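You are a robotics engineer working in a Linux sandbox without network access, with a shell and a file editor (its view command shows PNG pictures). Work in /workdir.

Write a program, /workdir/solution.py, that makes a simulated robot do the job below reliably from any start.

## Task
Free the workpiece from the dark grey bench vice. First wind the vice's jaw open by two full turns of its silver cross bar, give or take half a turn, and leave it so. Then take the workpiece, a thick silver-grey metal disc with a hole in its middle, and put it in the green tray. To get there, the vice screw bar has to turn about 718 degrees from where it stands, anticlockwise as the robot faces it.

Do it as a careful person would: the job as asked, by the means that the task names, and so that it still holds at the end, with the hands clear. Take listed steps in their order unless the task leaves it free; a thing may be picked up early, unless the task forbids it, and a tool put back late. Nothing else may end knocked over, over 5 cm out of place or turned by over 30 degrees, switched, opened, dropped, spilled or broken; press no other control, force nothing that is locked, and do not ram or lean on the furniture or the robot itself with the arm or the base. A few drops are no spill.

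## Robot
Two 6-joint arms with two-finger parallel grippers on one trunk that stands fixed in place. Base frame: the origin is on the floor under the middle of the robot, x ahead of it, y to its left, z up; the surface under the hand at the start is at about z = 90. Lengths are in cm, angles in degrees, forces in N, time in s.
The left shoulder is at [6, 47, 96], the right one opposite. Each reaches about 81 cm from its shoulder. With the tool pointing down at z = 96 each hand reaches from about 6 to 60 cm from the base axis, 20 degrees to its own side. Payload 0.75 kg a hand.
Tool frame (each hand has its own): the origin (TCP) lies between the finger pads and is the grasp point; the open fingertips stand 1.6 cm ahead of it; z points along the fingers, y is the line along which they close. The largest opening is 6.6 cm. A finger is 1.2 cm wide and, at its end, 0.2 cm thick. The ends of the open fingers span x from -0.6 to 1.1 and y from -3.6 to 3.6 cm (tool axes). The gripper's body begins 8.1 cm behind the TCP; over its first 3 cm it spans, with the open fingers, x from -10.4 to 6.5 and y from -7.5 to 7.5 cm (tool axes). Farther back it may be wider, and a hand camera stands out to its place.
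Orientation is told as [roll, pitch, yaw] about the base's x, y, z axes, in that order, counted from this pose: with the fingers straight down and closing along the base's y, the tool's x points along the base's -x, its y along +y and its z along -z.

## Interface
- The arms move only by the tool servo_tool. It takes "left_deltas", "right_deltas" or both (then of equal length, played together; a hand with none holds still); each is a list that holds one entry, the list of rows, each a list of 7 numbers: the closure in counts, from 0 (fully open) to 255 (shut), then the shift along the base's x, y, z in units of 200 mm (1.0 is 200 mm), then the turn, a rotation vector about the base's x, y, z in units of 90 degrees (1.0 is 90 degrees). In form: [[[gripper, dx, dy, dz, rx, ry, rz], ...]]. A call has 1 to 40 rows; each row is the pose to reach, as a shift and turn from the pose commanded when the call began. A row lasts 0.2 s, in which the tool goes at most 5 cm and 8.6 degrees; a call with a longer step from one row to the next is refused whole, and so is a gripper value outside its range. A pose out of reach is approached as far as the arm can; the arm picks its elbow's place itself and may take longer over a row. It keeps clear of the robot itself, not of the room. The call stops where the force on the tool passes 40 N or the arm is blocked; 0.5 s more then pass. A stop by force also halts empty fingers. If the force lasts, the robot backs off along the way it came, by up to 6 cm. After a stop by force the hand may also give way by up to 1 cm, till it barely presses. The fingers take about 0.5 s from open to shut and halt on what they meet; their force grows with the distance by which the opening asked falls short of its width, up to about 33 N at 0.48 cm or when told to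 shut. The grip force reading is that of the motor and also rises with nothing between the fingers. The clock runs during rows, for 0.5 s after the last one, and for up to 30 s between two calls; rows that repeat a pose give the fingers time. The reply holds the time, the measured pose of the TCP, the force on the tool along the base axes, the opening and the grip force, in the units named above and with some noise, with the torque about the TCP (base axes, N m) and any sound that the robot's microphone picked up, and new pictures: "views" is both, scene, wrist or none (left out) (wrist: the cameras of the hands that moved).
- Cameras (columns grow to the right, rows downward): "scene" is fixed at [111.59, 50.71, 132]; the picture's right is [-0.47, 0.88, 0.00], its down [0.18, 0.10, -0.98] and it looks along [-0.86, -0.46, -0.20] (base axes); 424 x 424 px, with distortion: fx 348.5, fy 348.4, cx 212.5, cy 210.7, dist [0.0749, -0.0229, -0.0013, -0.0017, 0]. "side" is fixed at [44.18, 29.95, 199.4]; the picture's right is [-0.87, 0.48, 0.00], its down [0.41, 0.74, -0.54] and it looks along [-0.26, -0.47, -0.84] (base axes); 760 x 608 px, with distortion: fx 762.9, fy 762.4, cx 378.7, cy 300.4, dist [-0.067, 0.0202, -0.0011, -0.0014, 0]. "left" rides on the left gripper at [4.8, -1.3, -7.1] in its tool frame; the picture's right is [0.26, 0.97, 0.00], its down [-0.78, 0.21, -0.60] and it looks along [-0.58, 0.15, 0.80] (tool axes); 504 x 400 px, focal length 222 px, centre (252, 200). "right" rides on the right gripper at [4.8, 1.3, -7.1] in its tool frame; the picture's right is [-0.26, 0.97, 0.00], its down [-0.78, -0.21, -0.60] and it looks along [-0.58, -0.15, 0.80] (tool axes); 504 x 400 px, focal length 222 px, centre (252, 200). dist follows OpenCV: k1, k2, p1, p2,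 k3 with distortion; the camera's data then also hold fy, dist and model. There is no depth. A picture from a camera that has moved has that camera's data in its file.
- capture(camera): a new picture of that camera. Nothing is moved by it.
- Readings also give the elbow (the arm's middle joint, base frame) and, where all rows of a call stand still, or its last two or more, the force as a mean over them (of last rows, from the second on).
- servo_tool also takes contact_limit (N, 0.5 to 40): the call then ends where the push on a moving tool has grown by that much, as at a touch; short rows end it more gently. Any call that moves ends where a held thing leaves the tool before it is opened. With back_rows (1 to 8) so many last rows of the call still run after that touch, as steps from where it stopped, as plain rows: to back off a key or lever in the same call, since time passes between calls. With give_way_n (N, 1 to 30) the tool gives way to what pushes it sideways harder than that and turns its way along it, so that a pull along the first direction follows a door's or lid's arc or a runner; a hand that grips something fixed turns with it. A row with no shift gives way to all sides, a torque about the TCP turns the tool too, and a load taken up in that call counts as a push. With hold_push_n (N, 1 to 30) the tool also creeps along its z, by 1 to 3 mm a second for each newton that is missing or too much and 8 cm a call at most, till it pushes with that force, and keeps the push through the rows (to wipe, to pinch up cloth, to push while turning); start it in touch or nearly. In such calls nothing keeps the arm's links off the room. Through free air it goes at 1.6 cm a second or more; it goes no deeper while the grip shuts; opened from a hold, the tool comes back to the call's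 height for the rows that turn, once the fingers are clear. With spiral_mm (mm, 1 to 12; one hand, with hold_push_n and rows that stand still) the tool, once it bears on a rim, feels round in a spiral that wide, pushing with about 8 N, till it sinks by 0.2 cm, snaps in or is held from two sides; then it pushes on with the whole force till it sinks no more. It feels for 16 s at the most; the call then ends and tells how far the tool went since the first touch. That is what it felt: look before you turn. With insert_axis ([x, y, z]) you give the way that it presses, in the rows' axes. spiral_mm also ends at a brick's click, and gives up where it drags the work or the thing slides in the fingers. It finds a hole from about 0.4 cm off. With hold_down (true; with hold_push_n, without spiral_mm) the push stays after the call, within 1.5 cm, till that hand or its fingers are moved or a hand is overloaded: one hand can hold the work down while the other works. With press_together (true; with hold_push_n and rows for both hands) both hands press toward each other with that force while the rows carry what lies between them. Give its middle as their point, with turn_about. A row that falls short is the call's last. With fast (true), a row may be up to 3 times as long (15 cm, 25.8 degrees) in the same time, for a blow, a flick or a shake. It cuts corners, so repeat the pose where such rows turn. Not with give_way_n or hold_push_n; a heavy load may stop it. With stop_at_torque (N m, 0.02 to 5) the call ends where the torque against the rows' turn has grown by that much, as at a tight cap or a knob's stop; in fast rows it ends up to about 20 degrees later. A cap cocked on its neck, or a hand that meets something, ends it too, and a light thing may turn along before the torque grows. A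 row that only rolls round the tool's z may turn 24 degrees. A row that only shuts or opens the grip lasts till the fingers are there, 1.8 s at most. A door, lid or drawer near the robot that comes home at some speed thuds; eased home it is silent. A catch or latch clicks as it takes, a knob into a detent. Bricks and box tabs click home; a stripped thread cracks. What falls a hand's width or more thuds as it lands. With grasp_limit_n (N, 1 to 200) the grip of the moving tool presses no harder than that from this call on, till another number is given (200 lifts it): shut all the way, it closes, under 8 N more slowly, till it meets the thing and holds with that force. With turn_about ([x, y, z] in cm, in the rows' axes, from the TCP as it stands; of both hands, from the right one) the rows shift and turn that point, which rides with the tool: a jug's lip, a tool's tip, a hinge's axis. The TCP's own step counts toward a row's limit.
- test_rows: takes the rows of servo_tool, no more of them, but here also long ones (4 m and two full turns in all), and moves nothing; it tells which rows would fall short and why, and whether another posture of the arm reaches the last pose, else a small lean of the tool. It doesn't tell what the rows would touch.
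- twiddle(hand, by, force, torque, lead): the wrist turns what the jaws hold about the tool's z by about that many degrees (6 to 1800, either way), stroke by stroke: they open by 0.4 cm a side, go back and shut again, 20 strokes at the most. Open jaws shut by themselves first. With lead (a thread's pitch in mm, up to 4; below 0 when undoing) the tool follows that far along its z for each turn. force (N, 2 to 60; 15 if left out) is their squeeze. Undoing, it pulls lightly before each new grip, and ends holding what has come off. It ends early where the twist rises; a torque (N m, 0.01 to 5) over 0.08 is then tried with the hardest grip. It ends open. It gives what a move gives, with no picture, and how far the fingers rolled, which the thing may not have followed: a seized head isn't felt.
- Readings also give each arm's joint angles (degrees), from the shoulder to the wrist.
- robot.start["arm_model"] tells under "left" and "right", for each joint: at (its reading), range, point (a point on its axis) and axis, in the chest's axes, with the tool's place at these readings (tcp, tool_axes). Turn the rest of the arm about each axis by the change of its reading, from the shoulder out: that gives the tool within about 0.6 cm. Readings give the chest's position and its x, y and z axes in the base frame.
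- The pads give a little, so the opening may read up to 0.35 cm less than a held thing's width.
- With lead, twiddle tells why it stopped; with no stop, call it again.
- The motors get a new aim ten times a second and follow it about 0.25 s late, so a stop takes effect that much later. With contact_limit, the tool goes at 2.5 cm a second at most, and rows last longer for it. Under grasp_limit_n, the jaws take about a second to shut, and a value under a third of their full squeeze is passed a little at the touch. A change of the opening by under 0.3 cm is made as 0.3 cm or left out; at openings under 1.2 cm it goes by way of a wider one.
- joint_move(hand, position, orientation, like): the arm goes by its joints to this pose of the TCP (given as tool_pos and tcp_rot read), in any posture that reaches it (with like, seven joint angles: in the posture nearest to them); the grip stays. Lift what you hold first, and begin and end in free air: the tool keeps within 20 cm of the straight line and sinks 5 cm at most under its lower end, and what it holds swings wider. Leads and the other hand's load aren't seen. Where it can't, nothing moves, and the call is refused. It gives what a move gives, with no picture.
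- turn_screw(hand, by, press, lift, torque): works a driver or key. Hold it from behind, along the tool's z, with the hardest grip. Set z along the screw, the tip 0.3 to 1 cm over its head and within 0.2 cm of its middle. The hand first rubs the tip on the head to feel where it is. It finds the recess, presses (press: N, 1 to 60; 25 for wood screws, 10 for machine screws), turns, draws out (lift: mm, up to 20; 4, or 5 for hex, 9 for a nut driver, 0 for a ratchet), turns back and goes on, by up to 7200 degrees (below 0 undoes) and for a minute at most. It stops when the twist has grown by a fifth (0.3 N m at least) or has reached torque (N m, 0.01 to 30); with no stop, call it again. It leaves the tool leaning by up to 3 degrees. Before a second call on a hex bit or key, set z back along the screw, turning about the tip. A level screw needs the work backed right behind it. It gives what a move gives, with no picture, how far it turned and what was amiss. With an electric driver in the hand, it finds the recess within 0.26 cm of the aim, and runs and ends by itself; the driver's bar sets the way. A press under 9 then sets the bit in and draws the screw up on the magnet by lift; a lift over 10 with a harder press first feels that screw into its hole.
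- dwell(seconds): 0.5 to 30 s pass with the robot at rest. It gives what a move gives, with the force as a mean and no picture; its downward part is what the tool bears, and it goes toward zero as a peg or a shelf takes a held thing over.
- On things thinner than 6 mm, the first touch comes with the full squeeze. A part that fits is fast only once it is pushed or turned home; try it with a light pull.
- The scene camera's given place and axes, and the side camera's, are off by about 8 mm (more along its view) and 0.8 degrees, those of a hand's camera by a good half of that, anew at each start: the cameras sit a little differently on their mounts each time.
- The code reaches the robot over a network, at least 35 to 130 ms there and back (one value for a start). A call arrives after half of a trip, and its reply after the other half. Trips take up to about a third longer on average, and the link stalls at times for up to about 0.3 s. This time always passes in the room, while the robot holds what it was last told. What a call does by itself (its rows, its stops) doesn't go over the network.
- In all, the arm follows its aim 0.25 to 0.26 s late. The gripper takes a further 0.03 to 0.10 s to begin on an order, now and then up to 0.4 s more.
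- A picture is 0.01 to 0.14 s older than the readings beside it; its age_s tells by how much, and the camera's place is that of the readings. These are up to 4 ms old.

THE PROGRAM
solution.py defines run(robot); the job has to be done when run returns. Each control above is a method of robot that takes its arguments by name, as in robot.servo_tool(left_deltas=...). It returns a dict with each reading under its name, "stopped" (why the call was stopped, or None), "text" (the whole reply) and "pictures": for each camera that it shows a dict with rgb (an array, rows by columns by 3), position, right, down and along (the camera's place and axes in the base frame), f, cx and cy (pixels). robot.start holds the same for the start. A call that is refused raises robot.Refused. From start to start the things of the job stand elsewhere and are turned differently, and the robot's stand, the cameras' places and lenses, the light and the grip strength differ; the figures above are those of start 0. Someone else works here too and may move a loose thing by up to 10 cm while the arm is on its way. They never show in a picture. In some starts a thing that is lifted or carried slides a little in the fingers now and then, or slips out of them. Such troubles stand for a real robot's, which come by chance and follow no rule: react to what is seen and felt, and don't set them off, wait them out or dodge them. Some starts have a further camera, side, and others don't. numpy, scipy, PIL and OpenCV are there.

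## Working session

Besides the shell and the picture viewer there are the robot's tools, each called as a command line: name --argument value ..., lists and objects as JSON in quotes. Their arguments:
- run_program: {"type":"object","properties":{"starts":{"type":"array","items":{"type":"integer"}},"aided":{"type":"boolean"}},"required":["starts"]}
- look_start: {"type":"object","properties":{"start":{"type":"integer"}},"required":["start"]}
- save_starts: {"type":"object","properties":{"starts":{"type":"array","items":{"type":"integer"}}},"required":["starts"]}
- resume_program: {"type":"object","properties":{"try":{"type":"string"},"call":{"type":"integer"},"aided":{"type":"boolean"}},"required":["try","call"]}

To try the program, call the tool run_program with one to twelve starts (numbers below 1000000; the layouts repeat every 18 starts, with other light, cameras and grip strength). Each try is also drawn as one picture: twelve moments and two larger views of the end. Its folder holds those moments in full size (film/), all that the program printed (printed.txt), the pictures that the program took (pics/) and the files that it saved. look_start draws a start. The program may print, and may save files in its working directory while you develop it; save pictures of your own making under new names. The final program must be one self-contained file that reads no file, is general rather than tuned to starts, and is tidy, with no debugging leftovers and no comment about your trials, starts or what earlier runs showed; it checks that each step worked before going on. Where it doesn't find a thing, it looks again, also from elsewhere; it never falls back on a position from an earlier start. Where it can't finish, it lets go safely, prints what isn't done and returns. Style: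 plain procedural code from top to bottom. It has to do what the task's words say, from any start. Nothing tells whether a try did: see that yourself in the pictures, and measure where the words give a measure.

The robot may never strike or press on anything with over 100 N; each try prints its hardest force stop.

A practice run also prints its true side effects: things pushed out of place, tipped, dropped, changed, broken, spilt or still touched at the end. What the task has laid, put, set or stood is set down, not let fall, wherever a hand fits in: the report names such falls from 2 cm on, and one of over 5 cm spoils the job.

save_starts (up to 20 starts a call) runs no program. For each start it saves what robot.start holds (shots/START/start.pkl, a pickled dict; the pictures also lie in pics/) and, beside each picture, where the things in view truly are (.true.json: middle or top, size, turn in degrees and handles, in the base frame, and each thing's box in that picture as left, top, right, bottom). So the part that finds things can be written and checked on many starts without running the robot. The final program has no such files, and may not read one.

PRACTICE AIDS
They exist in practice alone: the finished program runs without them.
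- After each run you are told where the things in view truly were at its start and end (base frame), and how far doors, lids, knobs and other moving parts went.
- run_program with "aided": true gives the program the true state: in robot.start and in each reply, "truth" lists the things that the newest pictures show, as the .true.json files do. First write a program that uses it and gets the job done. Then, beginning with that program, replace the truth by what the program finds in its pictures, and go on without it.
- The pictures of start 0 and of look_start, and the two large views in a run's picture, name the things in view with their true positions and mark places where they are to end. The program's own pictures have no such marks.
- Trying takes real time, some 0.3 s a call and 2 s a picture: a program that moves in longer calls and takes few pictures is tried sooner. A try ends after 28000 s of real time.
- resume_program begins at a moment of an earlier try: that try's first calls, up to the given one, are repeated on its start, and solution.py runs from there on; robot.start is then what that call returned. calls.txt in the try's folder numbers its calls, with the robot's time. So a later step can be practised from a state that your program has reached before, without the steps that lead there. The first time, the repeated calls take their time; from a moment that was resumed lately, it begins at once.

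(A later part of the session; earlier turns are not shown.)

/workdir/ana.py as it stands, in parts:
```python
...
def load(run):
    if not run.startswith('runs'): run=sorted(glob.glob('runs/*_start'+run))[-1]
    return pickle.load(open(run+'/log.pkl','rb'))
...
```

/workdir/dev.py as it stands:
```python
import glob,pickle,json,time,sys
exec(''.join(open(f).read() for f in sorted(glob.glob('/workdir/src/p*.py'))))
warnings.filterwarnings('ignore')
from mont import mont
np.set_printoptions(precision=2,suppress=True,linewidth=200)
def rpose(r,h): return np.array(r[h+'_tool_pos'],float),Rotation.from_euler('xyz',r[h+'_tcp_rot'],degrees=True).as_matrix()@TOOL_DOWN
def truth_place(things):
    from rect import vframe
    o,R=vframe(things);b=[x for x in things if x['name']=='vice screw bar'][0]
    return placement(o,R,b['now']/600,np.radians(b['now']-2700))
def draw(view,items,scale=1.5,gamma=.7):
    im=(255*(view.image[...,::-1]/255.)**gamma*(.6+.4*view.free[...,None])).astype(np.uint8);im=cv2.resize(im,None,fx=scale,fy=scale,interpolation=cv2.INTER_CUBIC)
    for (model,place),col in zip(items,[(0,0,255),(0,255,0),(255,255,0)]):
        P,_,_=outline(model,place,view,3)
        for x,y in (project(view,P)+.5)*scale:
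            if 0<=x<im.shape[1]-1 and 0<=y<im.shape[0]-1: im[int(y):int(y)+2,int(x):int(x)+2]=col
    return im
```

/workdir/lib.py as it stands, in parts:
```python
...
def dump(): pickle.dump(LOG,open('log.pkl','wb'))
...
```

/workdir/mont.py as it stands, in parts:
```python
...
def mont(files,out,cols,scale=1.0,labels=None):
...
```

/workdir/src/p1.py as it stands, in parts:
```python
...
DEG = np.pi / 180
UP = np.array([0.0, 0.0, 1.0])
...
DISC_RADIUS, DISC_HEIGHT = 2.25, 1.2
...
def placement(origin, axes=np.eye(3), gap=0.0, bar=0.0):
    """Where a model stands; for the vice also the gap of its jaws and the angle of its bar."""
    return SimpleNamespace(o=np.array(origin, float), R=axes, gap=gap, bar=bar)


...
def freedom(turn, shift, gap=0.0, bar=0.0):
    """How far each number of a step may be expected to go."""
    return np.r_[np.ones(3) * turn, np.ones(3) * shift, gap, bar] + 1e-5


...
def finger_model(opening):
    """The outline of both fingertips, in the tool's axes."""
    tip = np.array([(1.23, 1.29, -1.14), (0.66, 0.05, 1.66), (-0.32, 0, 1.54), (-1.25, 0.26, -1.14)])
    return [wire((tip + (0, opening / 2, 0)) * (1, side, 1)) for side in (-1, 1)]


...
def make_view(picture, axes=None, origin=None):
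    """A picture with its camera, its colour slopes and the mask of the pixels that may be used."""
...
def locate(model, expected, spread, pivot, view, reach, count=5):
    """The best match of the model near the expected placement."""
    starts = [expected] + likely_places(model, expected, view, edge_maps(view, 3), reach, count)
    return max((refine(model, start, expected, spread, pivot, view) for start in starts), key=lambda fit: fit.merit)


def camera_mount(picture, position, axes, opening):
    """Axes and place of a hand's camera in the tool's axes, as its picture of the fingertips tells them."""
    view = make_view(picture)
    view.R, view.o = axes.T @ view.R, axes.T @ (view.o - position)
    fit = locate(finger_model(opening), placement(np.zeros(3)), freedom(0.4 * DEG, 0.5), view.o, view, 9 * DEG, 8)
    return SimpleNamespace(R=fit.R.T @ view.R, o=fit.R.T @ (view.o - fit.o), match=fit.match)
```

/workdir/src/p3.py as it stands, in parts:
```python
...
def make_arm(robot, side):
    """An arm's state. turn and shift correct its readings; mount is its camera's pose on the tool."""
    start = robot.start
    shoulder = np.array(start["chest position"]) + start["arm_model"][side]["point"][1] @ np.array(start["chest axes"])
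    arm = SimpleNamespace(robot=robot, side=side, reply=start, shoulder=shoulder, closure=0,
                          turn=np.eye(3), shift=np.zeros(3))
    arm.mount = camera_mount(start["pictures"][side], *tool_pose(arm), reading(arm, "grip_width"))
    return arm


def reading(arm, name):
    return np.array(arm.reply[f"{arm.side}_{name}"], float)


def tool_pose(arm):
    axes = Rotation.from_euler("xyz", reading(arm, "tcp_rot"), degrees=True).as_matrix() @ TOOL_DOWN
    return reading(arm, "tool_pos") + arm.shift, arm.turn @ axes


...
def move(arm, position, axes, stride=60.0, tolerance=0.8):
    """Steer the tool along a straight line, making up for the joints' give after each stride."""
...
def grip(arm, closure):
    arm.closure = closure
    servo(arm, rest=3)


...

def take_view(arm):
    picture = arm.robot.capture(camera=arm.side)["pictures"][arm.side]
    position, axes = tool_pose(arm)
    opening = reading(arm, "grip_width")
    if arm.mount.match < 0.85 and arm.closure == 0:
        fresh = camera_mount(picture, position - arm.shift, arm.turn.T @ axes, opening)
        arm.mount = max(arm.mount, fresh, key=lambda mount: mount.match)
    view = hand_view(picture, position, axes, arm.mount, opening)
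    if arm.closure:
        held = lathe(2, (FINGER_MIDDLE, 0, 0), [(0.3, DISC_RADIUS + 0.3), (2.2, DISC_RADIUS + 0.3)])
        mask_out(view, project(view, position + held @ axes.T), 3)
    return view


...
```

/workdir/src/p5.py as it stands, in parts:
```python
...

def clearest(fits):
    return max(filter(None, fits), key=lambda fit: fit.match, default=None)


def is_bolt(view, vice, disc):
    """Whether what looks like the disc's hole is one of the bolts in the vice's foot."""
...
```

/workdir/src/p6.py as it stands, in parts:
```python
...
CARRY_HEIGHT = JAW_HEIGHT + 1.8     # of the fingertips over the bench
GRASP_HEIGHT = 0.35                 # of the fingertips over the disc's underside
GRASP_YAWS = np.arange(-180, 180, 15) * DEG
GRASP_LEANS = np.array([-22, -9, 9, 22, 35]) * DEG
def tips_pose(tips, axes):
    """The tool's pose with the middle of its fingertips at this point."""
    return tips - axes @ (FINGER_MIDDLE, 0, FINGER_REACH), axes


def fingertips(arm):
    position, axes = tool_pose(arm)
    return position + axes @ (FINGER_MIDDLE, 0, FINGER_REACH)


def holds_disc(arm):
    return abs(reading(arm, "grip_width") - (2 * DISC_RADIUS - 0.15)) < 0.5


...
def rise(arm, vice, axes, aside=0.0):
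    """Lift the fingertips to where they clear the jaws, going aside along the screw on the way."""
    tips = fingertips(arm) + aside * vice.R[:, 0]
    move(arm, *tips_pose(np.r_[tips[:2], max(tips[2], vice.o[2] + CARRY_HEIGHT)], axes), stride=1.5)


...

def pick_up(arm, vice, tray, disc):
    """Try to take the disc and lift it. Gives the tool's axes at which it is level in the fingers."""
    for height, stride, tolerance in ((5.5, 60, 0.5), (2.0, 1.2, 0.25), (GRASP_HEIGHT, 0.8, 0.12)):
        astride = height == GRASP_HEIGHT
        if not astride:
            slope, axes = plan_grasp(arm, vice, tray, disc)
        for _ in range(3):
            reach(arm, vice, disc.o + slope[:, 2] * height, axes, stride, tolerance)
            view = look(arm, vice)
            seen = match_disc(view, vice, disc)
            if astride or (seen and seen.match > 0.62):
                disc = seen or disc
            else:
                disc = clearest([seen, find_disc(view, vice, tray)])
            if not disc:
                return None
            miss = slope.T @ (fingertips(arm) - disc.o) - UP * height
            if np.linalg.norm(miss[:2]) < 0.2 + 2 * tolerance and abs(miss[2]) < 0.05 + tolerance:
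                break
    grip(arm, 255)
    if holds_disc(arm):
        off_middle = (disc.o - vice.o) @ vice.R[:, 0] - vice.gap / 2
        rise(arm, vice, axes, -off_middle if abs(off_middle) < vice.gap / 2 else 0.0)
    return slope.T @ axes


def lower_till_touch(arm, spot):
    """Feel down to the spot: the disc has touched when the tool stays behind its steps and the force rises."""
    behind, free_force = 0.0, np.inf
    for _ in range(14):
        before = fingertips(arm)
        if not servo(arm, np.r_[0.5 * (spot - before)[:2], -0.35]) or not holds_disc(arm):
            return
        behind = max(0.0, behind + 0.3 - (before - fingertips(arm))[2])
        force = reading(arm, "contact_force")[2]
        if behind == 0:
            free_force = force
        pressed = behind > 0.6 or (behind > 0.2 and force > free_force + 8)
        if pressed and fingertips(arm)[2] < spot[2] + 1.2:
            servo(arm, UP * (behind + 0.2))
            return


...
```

View /workdir/v/a.png

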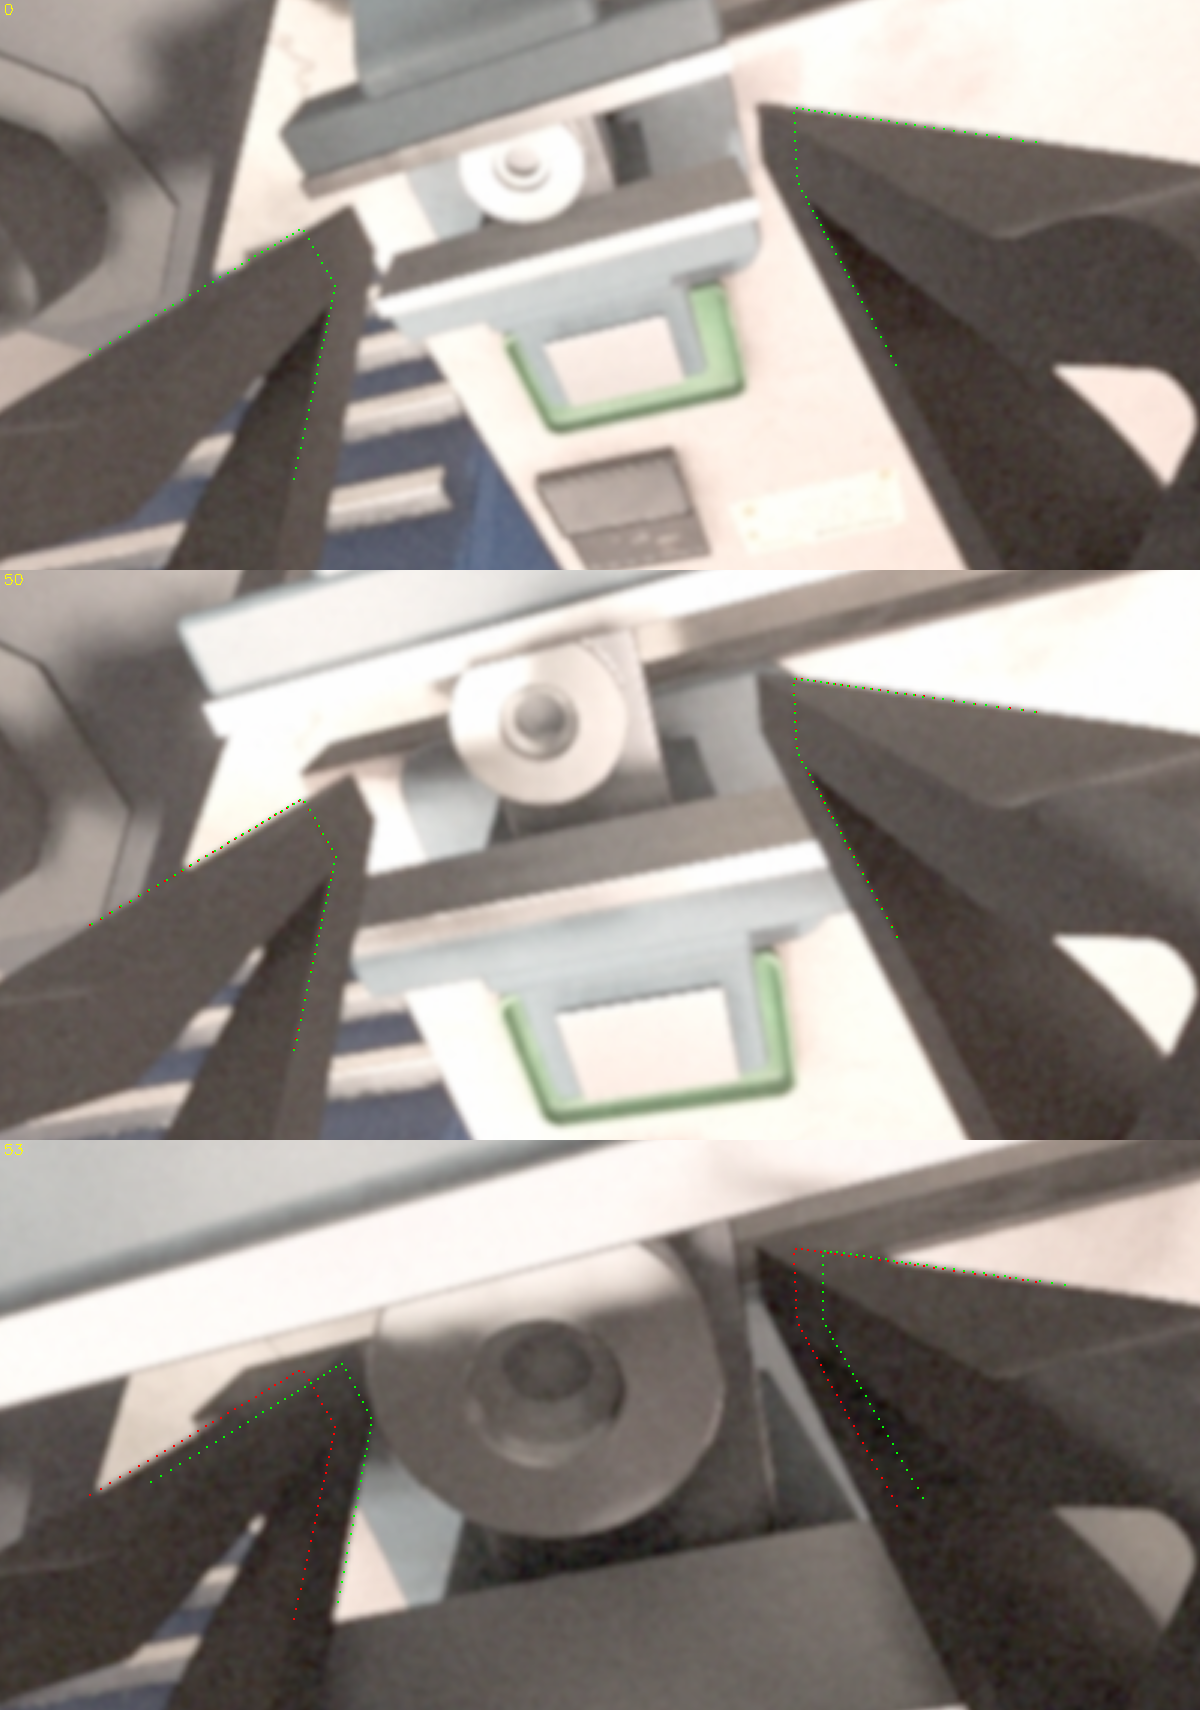

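```bash
cd /workdir && ls runs | tr '\n' ' '; cat > t21.py <<'E'
from ana import *
D={}
for run in sorted(glob.glob('runs/0*')):
    if int(run[5:8])<9: continue
    try: L=load(run)
    except Exception as e: continue
    s=run.split('start')[1]
    st=L[0][2]
    for side in('left','right'):
        pics=[(st['pictures'][side],rpose(st,side),st[side+'_grip_width'])];last=st
        for n,kw,r in L[1:]:
            if n in('servo_tool','joint_move'): last=r
            if n=='capture' and kw['camera']==side and last[side+'_grip_width']>6.5 and len(pics)<7: pics.append((r['pictures'][side],rpose(last,side),last[side+'_grip_width']))
        ms=[kw['mount'] for n,kw,r in L if n=='fit' and kw['side']==side]
        if ms: D[s,side]=(pics,ms[-1])
pickle.dump(D,open('M.pkl','wb'));print(len(D))
keys=list(D)[-12:]
mont([np.max([p[0]['rgb'] for p in D[k][0][:3]],0)[...,::-1].copy() for k in keys],'v/a.png',4,.7,[k[0]+k[1][0] for k in keys])
E
python3 t21.py
```

```text
003_start0 004_start0 005_start0 005_start4 006_start13 006_start2 006_start5 006_start9 007_start4 008_start13 008_start4 009_start0 009_start1 009_start10 009_start11 009_start12 009_start2 009_start3 009_start5 009_start6 009_start7 009_start8 009_start9 010_start100 010_start101 010_start102 010_start103 010_start104 010_start105 010_start106 010_start107 011_start101 011_start102 011_start103 011_start106 011_start108 011_start109 012_start102 012_start103 012_start109 012_start110 012_start111 012_start112 013_start200 013_start201 013_start202 013_start203 013_start204 013_start205 013_start206 013_start207 013_start208 013_start209 013_start210 013_start211 74
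```

View /workdir/v/a.png

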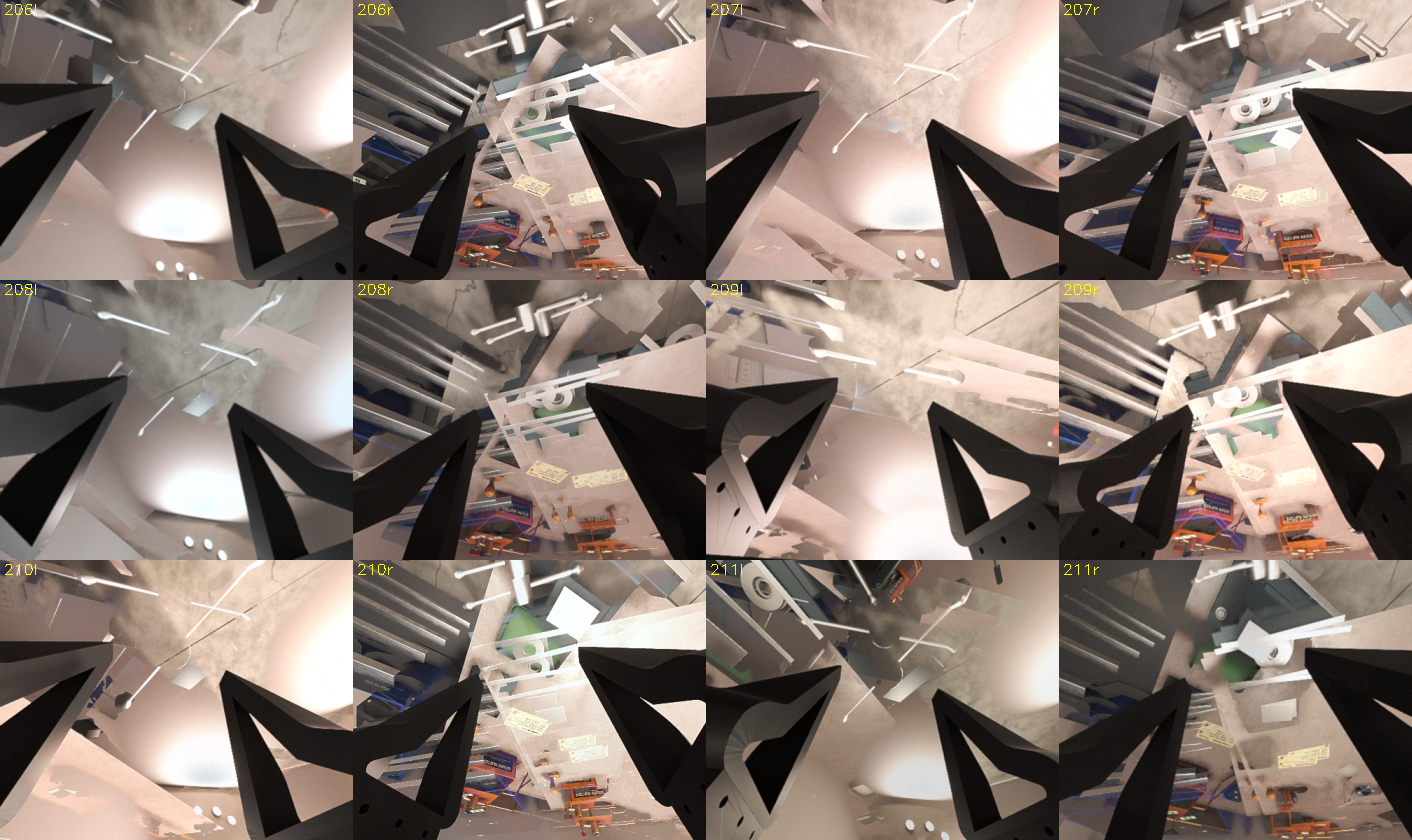

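```bash
cd /workdir && cat > t22.py <<'E'
from ana import *
D=pickle.load(open('M.pkl','rb'))
def cands(picture, position, axes, opening, floor):
    view = make_view(dict(picture,rgb=np.maximum(picture['rgb'],floor)))
    view.R, view.o = axes.T @ view.R, axes.T @ (view.o - position)
    out=[]
    for d in (-1.5,0,1.5):
        fit = locate(finger_model(opening), placement(d*view.R[:,2]), freedom(0.4 * DEG, 0.5), view.o, view, 9 * DEG, 6)
        out.append((fit.match,fit.R.T @ (view.o - fit.o),fit.merit))
    return out
R={}
t=time.time()
for k,(pics,m) in D.items():
    R[k]={fl:[cands(p,*pose,w,fl) for p,pose,w in pics[:4]] for fl in (0,30)}
print(time.time()-t)
pickle.dump(R,open('MR.pkl','wb'))
E
timeout 570 python3 t22.py
```

```text
337.87909984588623
```

```bash
cd /workdir && cat > t23.py <<'E'
from ana import *
D=pickle.load(open('M.pkl','rb'));R=pickle.load(open('MR.pkl','rb'))
for k,r in R.items():
    allc=[c for fl in r for p in r[fl] for c in p];ref=max(allc,key=lambda c:c[0])
    old=np.linalg.norm(D[k][1]['o']-ref[1])
    s=f'{k[0]:>4}{k[1][0]} ref{ref[0]:.2f} {ref[1]} old {old:.2f}'
    flag=old>.25
    for fl in r:
        s+=f' | '
        for p in r[fl]:
            b=max(p,key=lambda c:c[0]);e=np.linalg.norm(b[1]-ref[1]);s+=f' {b[0]:.2f}/{e:.1f}';flag|=e>.3
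    if flag: print(s)
print(np.std([max([c for fl in r for p in r[fl] for c in p],key=lambda c:c[0])[1]*(1,1 if k[1]=='left' else -1,1) for k,r in R.items()],0))
for fl in (0,30):
    good=[];bad=[]
    for k,r in R.items():
        ref=max([c for f in r for p in r[f] for c in p],key=lambda c:c[0])
        for p in r[fl]:
            for c in p: (good if np.linalg.norm(c[1]-ref[1])<.3 else bad).append(c[0])
    print(fl,len(good),np.percentile(good,[0,5,25,50,75]),len(bad),np.percentile(bad,[50,75,95,99,100]))
E
python3 t23.py
```

```text
   0r ref0.81 [ 5.06  1.1  -7.3 ] old 0.02 |  0.81/0.0 0.81/0.0 0.77/1.9 0.77/0.0 |  0.79/0.0 0.80/0.0 0.76/0.0 0.76/0.0
   1r ref0.68 [ 3.56  1.31 -5.39] old 1.32 |  0.67/1.7 0.62/0.0 0.68/0.0 0.63/1.3 |  0.63/1.4 0.45/0.8 0.63/1.4 0.58/1.4
  10r ref0.76 [ 3.74  1.31 -4.89] old 1.96 |  0.70/0.0 0.74/1.9 0.76/0.0 0.74/0.0 |  0.32/1.3 0.73/1.9 0.73/2.0 0.72/1.9
   6r ref0.82 [ 5.07  1.28 -7.55] old 0.03 |  0.82/0.0 0.74/0.0 0.73/0.0 0.74/1.9 |  0.73/0.0 0.70/0.0 0.68/0.0 0.74/0.0
   8r ref0.76 [ 4.9   1.51 -7.43] old 0.02 |  0.72/0.0 0.76/0.0 0.74/0.0 0.70/1.9 |  0.61/0.0 0.71/0.0 0.72/0.0 0.63/0.1
 100r ref0.76 [ 4.57  1.31 -6.4 ] old 0.01 |  0.62/0.5 0.69/0.0 0.73/0.0 0.76/0.0 |  0.68/0.0 0.69/0.0 0.73/0.0 0.76/0.0
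 101r ref0.81 [ 4.44  1.13 -7.51] old 0.02 |  0.71/2.0 0.74/2.0 0.81/0.0 0.80/0.0 |  0.37/0.0 0.73/0.0 0.81/0.0 0.80/0.0
 102r ref0.82 [ 5.05  0.72 -7.6 ] old 0.02 |  0.82/0.0 0.77/0.0 0.73/0.2 0.73/1.9 |  0.75/0.0 0.74/0.0 0.70/0.2 0.72/0.0
 104r ref0.74 [ 3.7   1.45 -5.35] old 1.97 |  0.65/0.0 0.67/2.0 0.65/2.0 0.74/0.0 |  0.39/2.1 0.66/2.0 0.61/2.0 0.69/2.0
 105r ref0.81 [ 4.78  1.52 -6.75] old 0.03 |  0.74/0.0 0.74/1.9 0.76/0.0 0.80/0.1 |  0.69/0.0 0.71/0.0 0.75/0.0 0.81/0.0
 106r ref0.79 [ 5.36  1.68 -7.34] old 0.02 |  0.67/1.9 0.74/0.0 0.79/0.0 0.79/0.0 |  0.45/0.0 0.71/0.0 0.79/0.0 0.79/0.0
 107l ref0.89 [ 5.17 -1.54 -7.52] old 0.00 |  0.89/0.0 0.81/0.1 0.60/0.7 0.77/0.1 |  0.88/0.1 0.80/0.1 0.59/0.6 0.73/0.1
 108r ref0.83 [ 4.7   1.11 -7.33] old 0.03 |  0.83/0.0 0.77/0.0 0.77/0.0 0.74/2.0 |  0.78/0.1 0.72/0.0 0.72/0.0 0.68/0.0
 109l ref0.91 [ 4.84 -1.29 -8.03] old 0.91 |  0.91/0.0 0.83/0.9 0.82/0.0 0.83/0.0 |  0.91/0.0 0.82/0.9 0.77/0.0 0.78/0.0
 111r ref0.80 [ 4.89  0.71 -7.29] old 0.02 |  0.80/0.0 0.65/0.0 0.67/0.2 0.68/1.9 |  0.67/0.0 0.54/0.1 0.62/0.2 0.65/0.0
 112r ref0.78 [ 4.71  1.27 -7.23] old 0.02 |  0.63/2.0 0.78/0.0 0.74/0.0 0.74/2.0 |  0.41/0.1 0.78/0.0 0.74/0.0 0.74/0.2
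 200r ref0.79 [ 5.05  1.24 -8.11] old 0.07 |  0.79/0.0 0.74/0.1 0.73/0.0 0.73/2.0 |  0.73/0.0 0.72/0.1 0.72/0.1 0.72/0.1
 205r ref0.85 [ 4.78  1.2  -7.4 ] old 0.00 |  0.85/0.0 0.72/0.0 0.77/0.0 0.76/2.0 |  0.84/0.0 0.71/0.0 0.78/0.0 0.75/0.1
 207r ref0.83 [ 4.37  0.92 -7.33] old 0.03 |  0.67/2.0 0.81/0.0 0.83/0.0 0.78/0.0 |  0.49/0.0 0.80/0.0 0.83/0.0 0.78/0.0
 208r ref0.81 [ 4.78  1.2  -6.49] old 0.02 |  0.62/0.4 0.73/0.0 0.81/0.0 0.79/0.0 |  0.32/0.4 0.69/0.0 0.77/0.0 0.76/0.0
 209l ref0.90 [ 5.07 -1.56 -8.04] old 0.82 |  0.90/0.0 0.85/0.0 0.75/0.0 0.74/0.1 |  0.90/0.0 0.85/0.0 0.74/0.0 0.73/0.1
 209r ref0.76 [ 5.3   1.41 -7.97] old 1.93 |  0.66/1.9 0.76/0.0 0.74/0.0 0.75/0.0 |  0.41/3.3 0.75/0.0 0.73/0.0 0.74/0.0
 210l ref0.91 [ 3.99 -0.68 -7.03] old 0.01 |  0.91/0.0 0.85/0.0 0.74/0.0 0.70/0.0 |  0.91/0.0 0.84/0.0 0.64/0.0 0.45/0.7
[0.47 0.33 0.61]
0 466 [0.57 0.67 0.74 0.79 0.85] 422 [0.64 0.73 0.79 0.82 0.84]
30 497 [0.37 0.6  0.7  0.76 0.83] 391 [0.53 0.62 0.76 0.8  0.82]
```

```bash
cd /workdir && cat > t22.py <<'E'
from ana import *
D=pickle.load(open('M.pkl','rb'))
def cands(picture, position, axes, opening, sc):
    view = make_view(picture)
    view.R, view.o = axes.T @ view.R, axes.T @ (view.o - position)
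    view.slopes=[s*sc for s in view.slopes]
    out=[]
    for d in (-1.5,0,1.5):
        fit = locate(finger_model(opening), placement(d*view.R[:,2]), freedom(0.4 * DEG, 0.5), view.o, view, 9 * DEG, 4)
        out.append((fit.match,fit.R.T @ (view.o - fit.o),fit.merit))
    return out
R={}
t=time.time()
for k,(pics,m) in D.items():
    if k[1]=='right' or k[0] in('107','109','209','210','211'):
        R[k]={fl:[cands(p,*pose,w,fl) for p,pose,w in pics[:4]] for fl in (0.3,0.12)}
print(time.time()-t)
pickle.dump(R,open('MR.pkl','wb'))
E
timeout 570 python3 t22.py; sed -i 's/for fl in (0,30)/for fl in (0.3,0.12)/' t23.py; python3 t23.py
```

```text
199.91561079025269
  10r ref0.69 [ 4.39  1.35 -6.75] old 0.01 |  0.47/1.4 0.69/0.0 0.69/0.0 0.64/0.0 |  0.29/0.6 0.52/0.1 0.55/0.0 0.49/0.0
   6r ref0.75 [ 5.07  1.28 -7.55] old 0.03 |  0.75/0.0 0.66/0.0 0.61/0.1 0.68/0.0 |  0.58/0.0 0.48/0.1 0.43/1.1 0.52/0.0
   7r ref0.73 [ 5.36  1.68 -7.44] old 0.01 |  0.73/0.0 0.71/0.0 0.66/0.0 0.64/0.0 |  0.57/0.0 0.56/0.0 0.47/0.0 0.40/0.5
 101r ref0.77 [ 4.44  1.12 -7.5 ] old 0.03 |  0.57/2.0 0.68/0.0 0.76/0.0 0.77/0.0 |  0.33/0.0 0.53/0.0 0.62/0.0 0.65/0.0
 106r ref0.72 [ 5.35  1.68 -7.33] old 0.01 |  0.56/1.9 0.68/0.0 0.72/0.0 0.72/0.0 |  0.35/1.9 0.52/0.0 0.54/0.0 0.55/0.0
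 107l ref0.84 [ 5.17 -1.54 -7.52] old 0.00 |  0.84/0.0 0.77/0.1 0.55/0.7 0.70/0.1 |  0.66/0.0 0.61/0.8 0.41/0.7 0.49/0.1
 109l ref0.86 [ 4.84 -1.29 -8.02] old 0.90 |  0.86/0.0 0.79/0.9 0.75/0.0 0.77/0.0 |  0.69/0.0 0.67/0.9 0.58/0.9 0.60/0.0
 112r ref0.70 [ 4.71  1.27 -7.23] old 0.02 |  0.47/2.0 0.70/0.0 0.69/0.0 0.68/0.2 |  0.27/2.0 0.52/0.0 0.54/0.0 0.53/0.2
 207r ref0.78 [ 4.37  0.92 -7.33] old 0.03 |  0.55/2.0 0.76/0.0 0.78/0.0 0.74/0.0 |  0.39/0.0 0.60/0.0 0.63/0.0 0.61/0.0
 208r ref0.73 [ 4.78  1.2  -6.49] old 0.02 |  0.47/0.4 0.68/0.0 0.73/0.0 0.72/0.0 |  0.29/0.4 0.53/0.1 0.53/0.0 0.54/0.0
 209l ref0.86 [ 5.04 -1.56 -7.96] old 0.75 |  0.86/0.0 0.79/0.1 0.65/0.1 0.67/0.1 |  0.68/0.0 0.62/0.1 0.47/0.1 0.50/0.1
 209r ref0.73 [ 5.3   1.41 -7.97] old 1.93 |  0.50/1.9 0.73/0.0 0.67/0.0 0.68/0.0 |  0.31/2.8 0.63/0.0 0.49/0.0 0.51/0.0
 210l ref0.83 [ 3.98 -0.68 -6.99] old 0.03 |  0.83/0.0 0.81/0.1 0.62/0.1 0.42/1.4 |  0.61/0.0 0.65/0.1 0.42/0.1 0.46/0.1
[0.41 0.35 0.52]
0.3 251 [0.44 0.55 0.64 0.68 0.73] 253 [0.54 0.6  0.67 0.74 0.79]
0.12 242 [0.26 0.4  0.49 0.53 0.57] 262 [0.39 0.43 0.53 0.59 0.67]
```

```bash
cd /workdir && cp MR.pkl MR1.pkl && cat > t24.py <<'E'
from ana import *
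D=pickle.load(open('M.pkl','rb'))
def cands(picture, position, axes, opening, sc):
    view = make_view(picture)
    view.R, view.o = axes.T @ view.R, axes.T @ (view.o - position)
    view.slopes=[s*sc for s in view.slopes]
    out=[]
    for d in (-1.3,0,1.3):
        fit = locate(finger_model(opening), placement(d*view.R[:,2]), freedom(0.4 * DEG, 0.5), view.o, view, 9 * DEG, 4)
        out.append((fit.match,fit.R.T @ (view.o - fit.o),fit.merit))
    return out
R={}
t=time.time()
for k,(pics,m) in D.items():
    R[k]={0.3:[cands(dict(pics[n][0],rgb=np.max([p[0]['rgb'] for p in pics[:n+1]],0)),*pics[n][1],pics[n][2],0.3) for n in (0,1,2,3,5)]}
print(time.time()-t)
pickle.dump(R,open('MR.pkl','wb'))
E
timeout 570 python3 t24.py; cat > t25.py <<'E'
from ana import *
D=pickle.load(open('M.pkl','rb'));R=pickle.load(open('MR.pkl','rb'))
for k,r in R.items():
    r=r[.3];ref=max([c for p in r for c in p],key=lambda c:c[0]);old=np.linalg.norm(D[k][1]['o']-ref[1])
    s=f'{k[0]:>4}{k[1][0]} ref{ref[0]:.2f} {ref[1]} old {old:.2f} |';flag=old>.2
    for p in r:
        b=max(p,key=lambda c:c[0]);e=np.linalg.norm(b[1]-ref[1]);bad=max([c[0] for c in p if np.linalg.norm(c[1]-ref[1])>.3],default=0)
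        s+=f'  {b[0]:.2f}/{e:.1f}({bad:.2f})';flag|=e>.2 or b[0]-bad<.04
    if flag: print(s)
for n in range(5): print(n,np.percentile([max(c[0] for c in r[.3][n]) for r in R.values()],[0,10,50,90]))
E
python3 t25.py
```

```text
225.65948271751404
  10r ref0.79 [ 4.37  1.34 -6.71] old 0.03 |  0.47/1.3(0.47)  0.69/0.0(0.39)  0.77/0.0(0.47)  0.79/0.0(0.55)  0.79/0.0(0.58)
  11l ref0.90 [ 3.79 -1.21 -6.29] old 0.02 |  0.90/0.0(0.39)  0.87/0.0(0.38)  0.84/0.0(0.80)  0.86/0.0(0.38)  0.85/0.0(0.38)
   9r ref0.85 [ 5.36  1.18 -6.97] old 0.04 |  0.65/0.1(0.62)  0.72/0.0(0.56)  0.78/0.0(0.57)  0.83/0.0(0.59)  0.85/0.0(0.59)
 101r ref0.87 [ 4.44  1.12 -7.5 ] old 0.03 |  0.57/2.0(0.57)  0.70/0.0(0.63)  0.79/0.0(0.69)  0.82/0.0(0.69)  0.87/0.0(0.70)
 106r ref0.81 [ 5.35  1.68 -7.31] old 0.02 |  0.56/1.9(0.56)  0.65/0.0(0.54)  0.75/0.0(0.64)  0.80/0.0(0.66)  0.81/0.0(0.67)
 107l ref0.84 [ 5.17 -1.54 -7.52] old 0.00 |  0.84/0.0(0.74)  0.80/0.1(0.77)  0.81/0.1(0.77)  0.83/0.1(0.76)  0.81/0.0(0.69)
 109l ref0.86 [ 4.83 -1.29 -8.01] old 0.89 |  0.86/0.0(0.76)  0.83/0.0(0.79)  0.84/0.0(0.78)  0.85/0.0(0.78)  0.85/0.0(0.74)
 112r ref0.80 [ 4.69  1.25 -7.25] old 0.02 |  0.47/2.0(0.47)  0.71/0.0(0.62)  0.74/0.0(0.62)  0.75/0.0(0.63)  0.80/0.0(0.63)
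 207r ref0.84 [ 4.36  0.94 -7.3 ] old 0.01 |  0.55/2.0(0.55)  0.73/0.0(0.60)  0.79/0.0(0.66)  0.80/0.0(0.66)  0.84/0.0(0.00)
 208r ref0.79 [ 4.78  1.2  -6.51] old 0.01 |  0.47/0.4(0.47)  0.68/0.0(0.43)  0.74/0.0(0.52)  0.76/0.0(0.48)  0.79/0.0(0.47)
 209l ref0.88 [ 5.06 -1.55 -8.03] old 0.81 |  0.86/0.0(0.62)  0.87/0.0(0.77)  0.88/0.0(0.72)  0.84/0.0(0.75)  0.84/0.0(0.74)
 209r ref0.83 [ 5.29  1.39 -7.95] old 1.91 |  0.50/1.9(0.50)  0.76/0.0(0.60)  0.80/0.0(0.61)  0.81/0.0(0.61)  0.83/0.0(0.62)
0 [0.47 0.56 0.8  0.88]
1 [0.6  0.69 0.81 0.89]
2 [0.64 0.72 0.81 0.87]
3 [0.68 0.76 0.83 0.87]
4 [0.69 0.78 0.81 0.85]
```

```bash
cd /workdir && cp -r src src_v2 && python3 - <<'E'
import re
def sub(f,a,b):
    s=open(f).read();assert s.count(a)==1,(f,a,s.count(a));open(f,'w').write(s.replace(a,b))
f=[x for x in ('src/p1.py','src/p2.py') if 'def camera_mount' in open(x).read()][0]
sub(f,'''    fit = locate(finger_model(opening), placement(np.zeros(3)), freedom(0.4 * DEG, 0.5), view.o, view, 9 * DEG, 8)
''','''    view.slopes = [0.3 * slope for slope in view.slopes]    # so that faint creases within the fingers count less
    fit = clearest(locate(finger_model(opening), placement(depth * view.R[:, 2]), freedom(0.4 * DEG, 0.5),
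                          view.o, view, 9 * DEG) for depth in (-1.3, 0, 1.3))
''')
sub('src/p5.py','''def clearest(fits):
    return max(filter(None, fits), key=lambda fit: fit.match, default=None)


''','')
sub(f,'''def camera_mount(''','''def clearest(fits):
    return max(filter(None, fits), key=lambda fit: fit.match, default=None)


def camera_mount(''')
sub('src/p3.py','''    arm = SimpleNamespace(robot=robot, side=side, reply=start, shoulder=shoulder, closure=0,
                          turn=np.eye(3), shift=np.zeros(3))
    arm.mount = camera_mount(start["pictures"][side], *tool_pose(arm), reading(arm, "grip_width"))
    return arm
''','''    return SimpleNamespace(robot=robot, side=side, reply=start, shoulder=shoulder, closure=0, turn=np.eye(3),
                           shift=np.zeros(3), mount=None, first_images=[start["pictures"][side]["rgb"]])
''')
sub('src/p3.py','''def take_view(arm):
''','''def take_view(arm):
    """A new view. The first ones also tell the mount: laid over each other, only the fingers stay dark in them."""
''')
sub('src/p3.py','''    if arm.mount.match < 0.85 and arm.closure == 0:
        fresh = camera_mount(picture, position - arm.shift, arm.turn.T @ axes, opening)
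        arm.mount = max(arm.mount, fresh, key=lambda mount: mount.match)
''','''    if len(arm.first_images) < 7 and arm.closure == 0:
        arm.first_images.append(picture["rgb"])
        overlay = dict(picture, rgb=np.max(arm.first_images, 0))
        arm.mount = clearest([arm.mount, camera_mount(overlay, position - arm.shift, arm.turn.T @ axes, opening)])
''')
sub('src/p6.py','''    return abs(reading(arm, "grip_width") - (2 * DISC_RADIUS - 0.15)) < 0.5
''','''    return -0.65 < reading(arm, "grip_width") - 2 * DISC_RADIUS < WIDTH_SLACK
''')
sub('src/p6.py','''GRASP_YAWS =''','''WIDTH_SLACK = 0.2                   # a wider grip holds something else than the disc
GRASP_YAWS =''')
sub('src/p6.py','''    move(arm, *tips_pose(np.r_[tips[:2], max(tips[2], vice.o[2] + CARRY_HEIGHT)], axes), stride=1.5)
''','''    return move(arm, *tips_pose(np.r_[tips[:2], max(tips[2], vice.o[2] + CARRY_HEIGHT)], axes), stride=1.5)
''')
sub('src/p6.py','''    grip(arm, 255)
    if holds_disc(arm):
        off_middle = (disc.o - vice.o) @ vice.R[:, 0] - vice.gap / 2
        rise(arm, vice, axes, -off_middle if abs(off_middle) < vice.gap / 2 else 0.0)
    return slope.T @ axes
''','''    close_on_disc(arm, axes)
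    off_middle = (disc.o - vice.o) @ vice.R[:, 0] - vice.gap / 2
    if holds_disc(arm) and not rise(arm, vice, axes, -off_middle if abs(off_middle) < vice.gap / 2 else 0.0):
        grip(arm, 0)
    return slope.T @ axes
''')
sub('src/p6.py','''def pick_up(''','''def close_on_disc(arm, axes):
    """Shut the fingers; again a little higher if they meet the wider slide that the disc lies on."""
    grip(arm, 255)
    for _ in range(2):
        if reading(arm, "grip_width") > 2 * DISC_RADIUS + WIDTH_SLACK:
            grip(arm, 0)
            move(arm, *tips_pose(fingertips(arm) + 0.5 * UP, axes), tolerance=0.12)
            grip(arm, 255)


def pick_up(''')
sub('src/p6.py','''        if pressed and fingertips(arm)[2] < spot[2] + 1.2:''','''        if behind > 1.1 or (pressed and fingertips(arm)[2] < spot[2] + 1.3):''')
E
./mk.sh True; cat > t26.py <<'E'
from ana import *
# all grip widths while closed, and the 'behind' in free descent
for run in sorted(glob.glob('runs/0*')):
    if int(run[5:8])<9: continue
    L=load(run);W=[];prev=None;beh=0;seq=[]
    for n,kw,r in L:
        if n in('servo_tool','joint_move','start'):
            if n=='servo_tool':
                h='left' if 'left_deltas' in kw else 'right';row=kw[h+'_deltas'][0][-1]
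                if row[0]==255:
                    W.append(r[h+'_grip_width'])
                    if abs(row[3]*20+.35)<1e-6:
                        beh=max(0,beh+.3-(prev[h+'_tool_pos'][2]-r[h+'_tool_pos'][2]));seq.append(round(beh,1))
                    else: beh=0
            prev=r
    print(run[5:],'max w',max(W),sorted(set(w for w in W if w>4.6)),'behind',*seq)
E
python3 t26.py
```

```text
1059 solution.py
009_start0 max w 4.51 [] behind 0 0.0 0.0 0 0.2 0.4 0.6 0.7
009_start1 max w 4.52 [] behind 0 0.1 0 0.1 0.3 0.6
009_start10 max w 4.51 [] behind 0 0 0 0 0.0 0.1 0.3 0.6
009_start11 max w 4.53 [] behind 0 0 0.0 0.1 0.3 0.6 0.8
009_start12 max w 4.52 [] behind 0 0 0.0 0 0 0.2 0.4 0.6 0.8
009_start2 max w 4.51 [] behind 0
009_start3 max w 4.53 [] behind 0 0 0.0 0 0.1 0.3 0.5 0.7
009_start5 max w 4.52 [] behind 0.0 0.1 0.1 0 0.1 0.3 0.5 0.7
009_start6 max w 4.53 [] behind 0 0 0 0 0.1 0.4 0.6 0.7
009_start7 max w 4.52 [] behind 0 0 0 0 0 0.1 0.4 0.6 0.9
009_start8 max w 4.51 [] behind 0 0 0 0 0.1 0.3 0.5 0.8
009_start9 max w 4.52 [] behind 0 0 0 0.1 0.1 0 0.0 0.3 0.6 0.8
010_start100 max w 4.52 [] behind 0 0 0.0 0 0.0 0.3
010_start101 max w 4.52 [] behind
010_start102 max w 4.51 [] behind
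010_start103 max w 4.52 [] behind
010_start104 max w 4.51 [] behind 0 0 0 0.0 0.1 0.3
010_start105 max w 4.6 [] behind
010_start106 max w 4.51 [] behind
010_start107 max w 4.58 [] behind
011_start101 max w 4.52 [] behind
011_start102 max w 4.51 [] behind
011_start103 max w 4.62 [4.62] behind
011_start106 max w 4.51 [] behind 0 0 0.0 0.1 0.3
011_start108 max w 4.51 [] behind 0 0 0.0 0.2 0.4
011_start109 max w 4.59 [] behind 0 0 0 0.0 0 0 0.3
012_start102 max w 4.51 [] behind 0 0.0 0.0 0.0 0.1 0.3
012_start103 max w 4.52 [] behind 0 0 0 0 0.2 0.4
012_start109 max w 4.61 [4.61] behind
012_start110 max w 4.6 [] behind 0 0.0 0 0.3 0.5
012_start111 max w 4.52 [] behind
012_start112 max w 4.6 [] behind
013_start200 max w 4.53 [] behind 0 0 0 0.0 0 0.3 0.5
013_start201 max w 4.52 [] behind 0.0 0 0 0 0 0.0 0.3 0.5
013_start202 max w 4.52 [] behind 0 0.1 0.2 0.2 0.1 0.2 0.3
013_start203 max w 4.5 [] behind 0.0 0 0 0.1 0.3 0.5
013_start204 max w 4.52 [] behind 0.0 0.1 0 0.0 0.2
013_start205 max w 4.52 [] behind 0 0 0 0 0.3 0.5
013_start206 max w 4.56 [] behind 0 0.0 0 0 0 0.2
013_start207 max w 4.52 [] behind 0.0 0.1 0 0 0 0.2 0.4
013_start208 max w 4.51 [] behind 0 0 0 0 0.0 0.3
013_start209 max w 4.8 [4.78, 4.8] behind 0.3 0.5 0.8 1.1 1.4 1.7 2.1
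013_start210 max w 4.53 [] behind 0 0 0.0 0 0.1 0.4
013_start211 max w 4.5 [] behind 0 0 0.0 0 0.1 0.3
```

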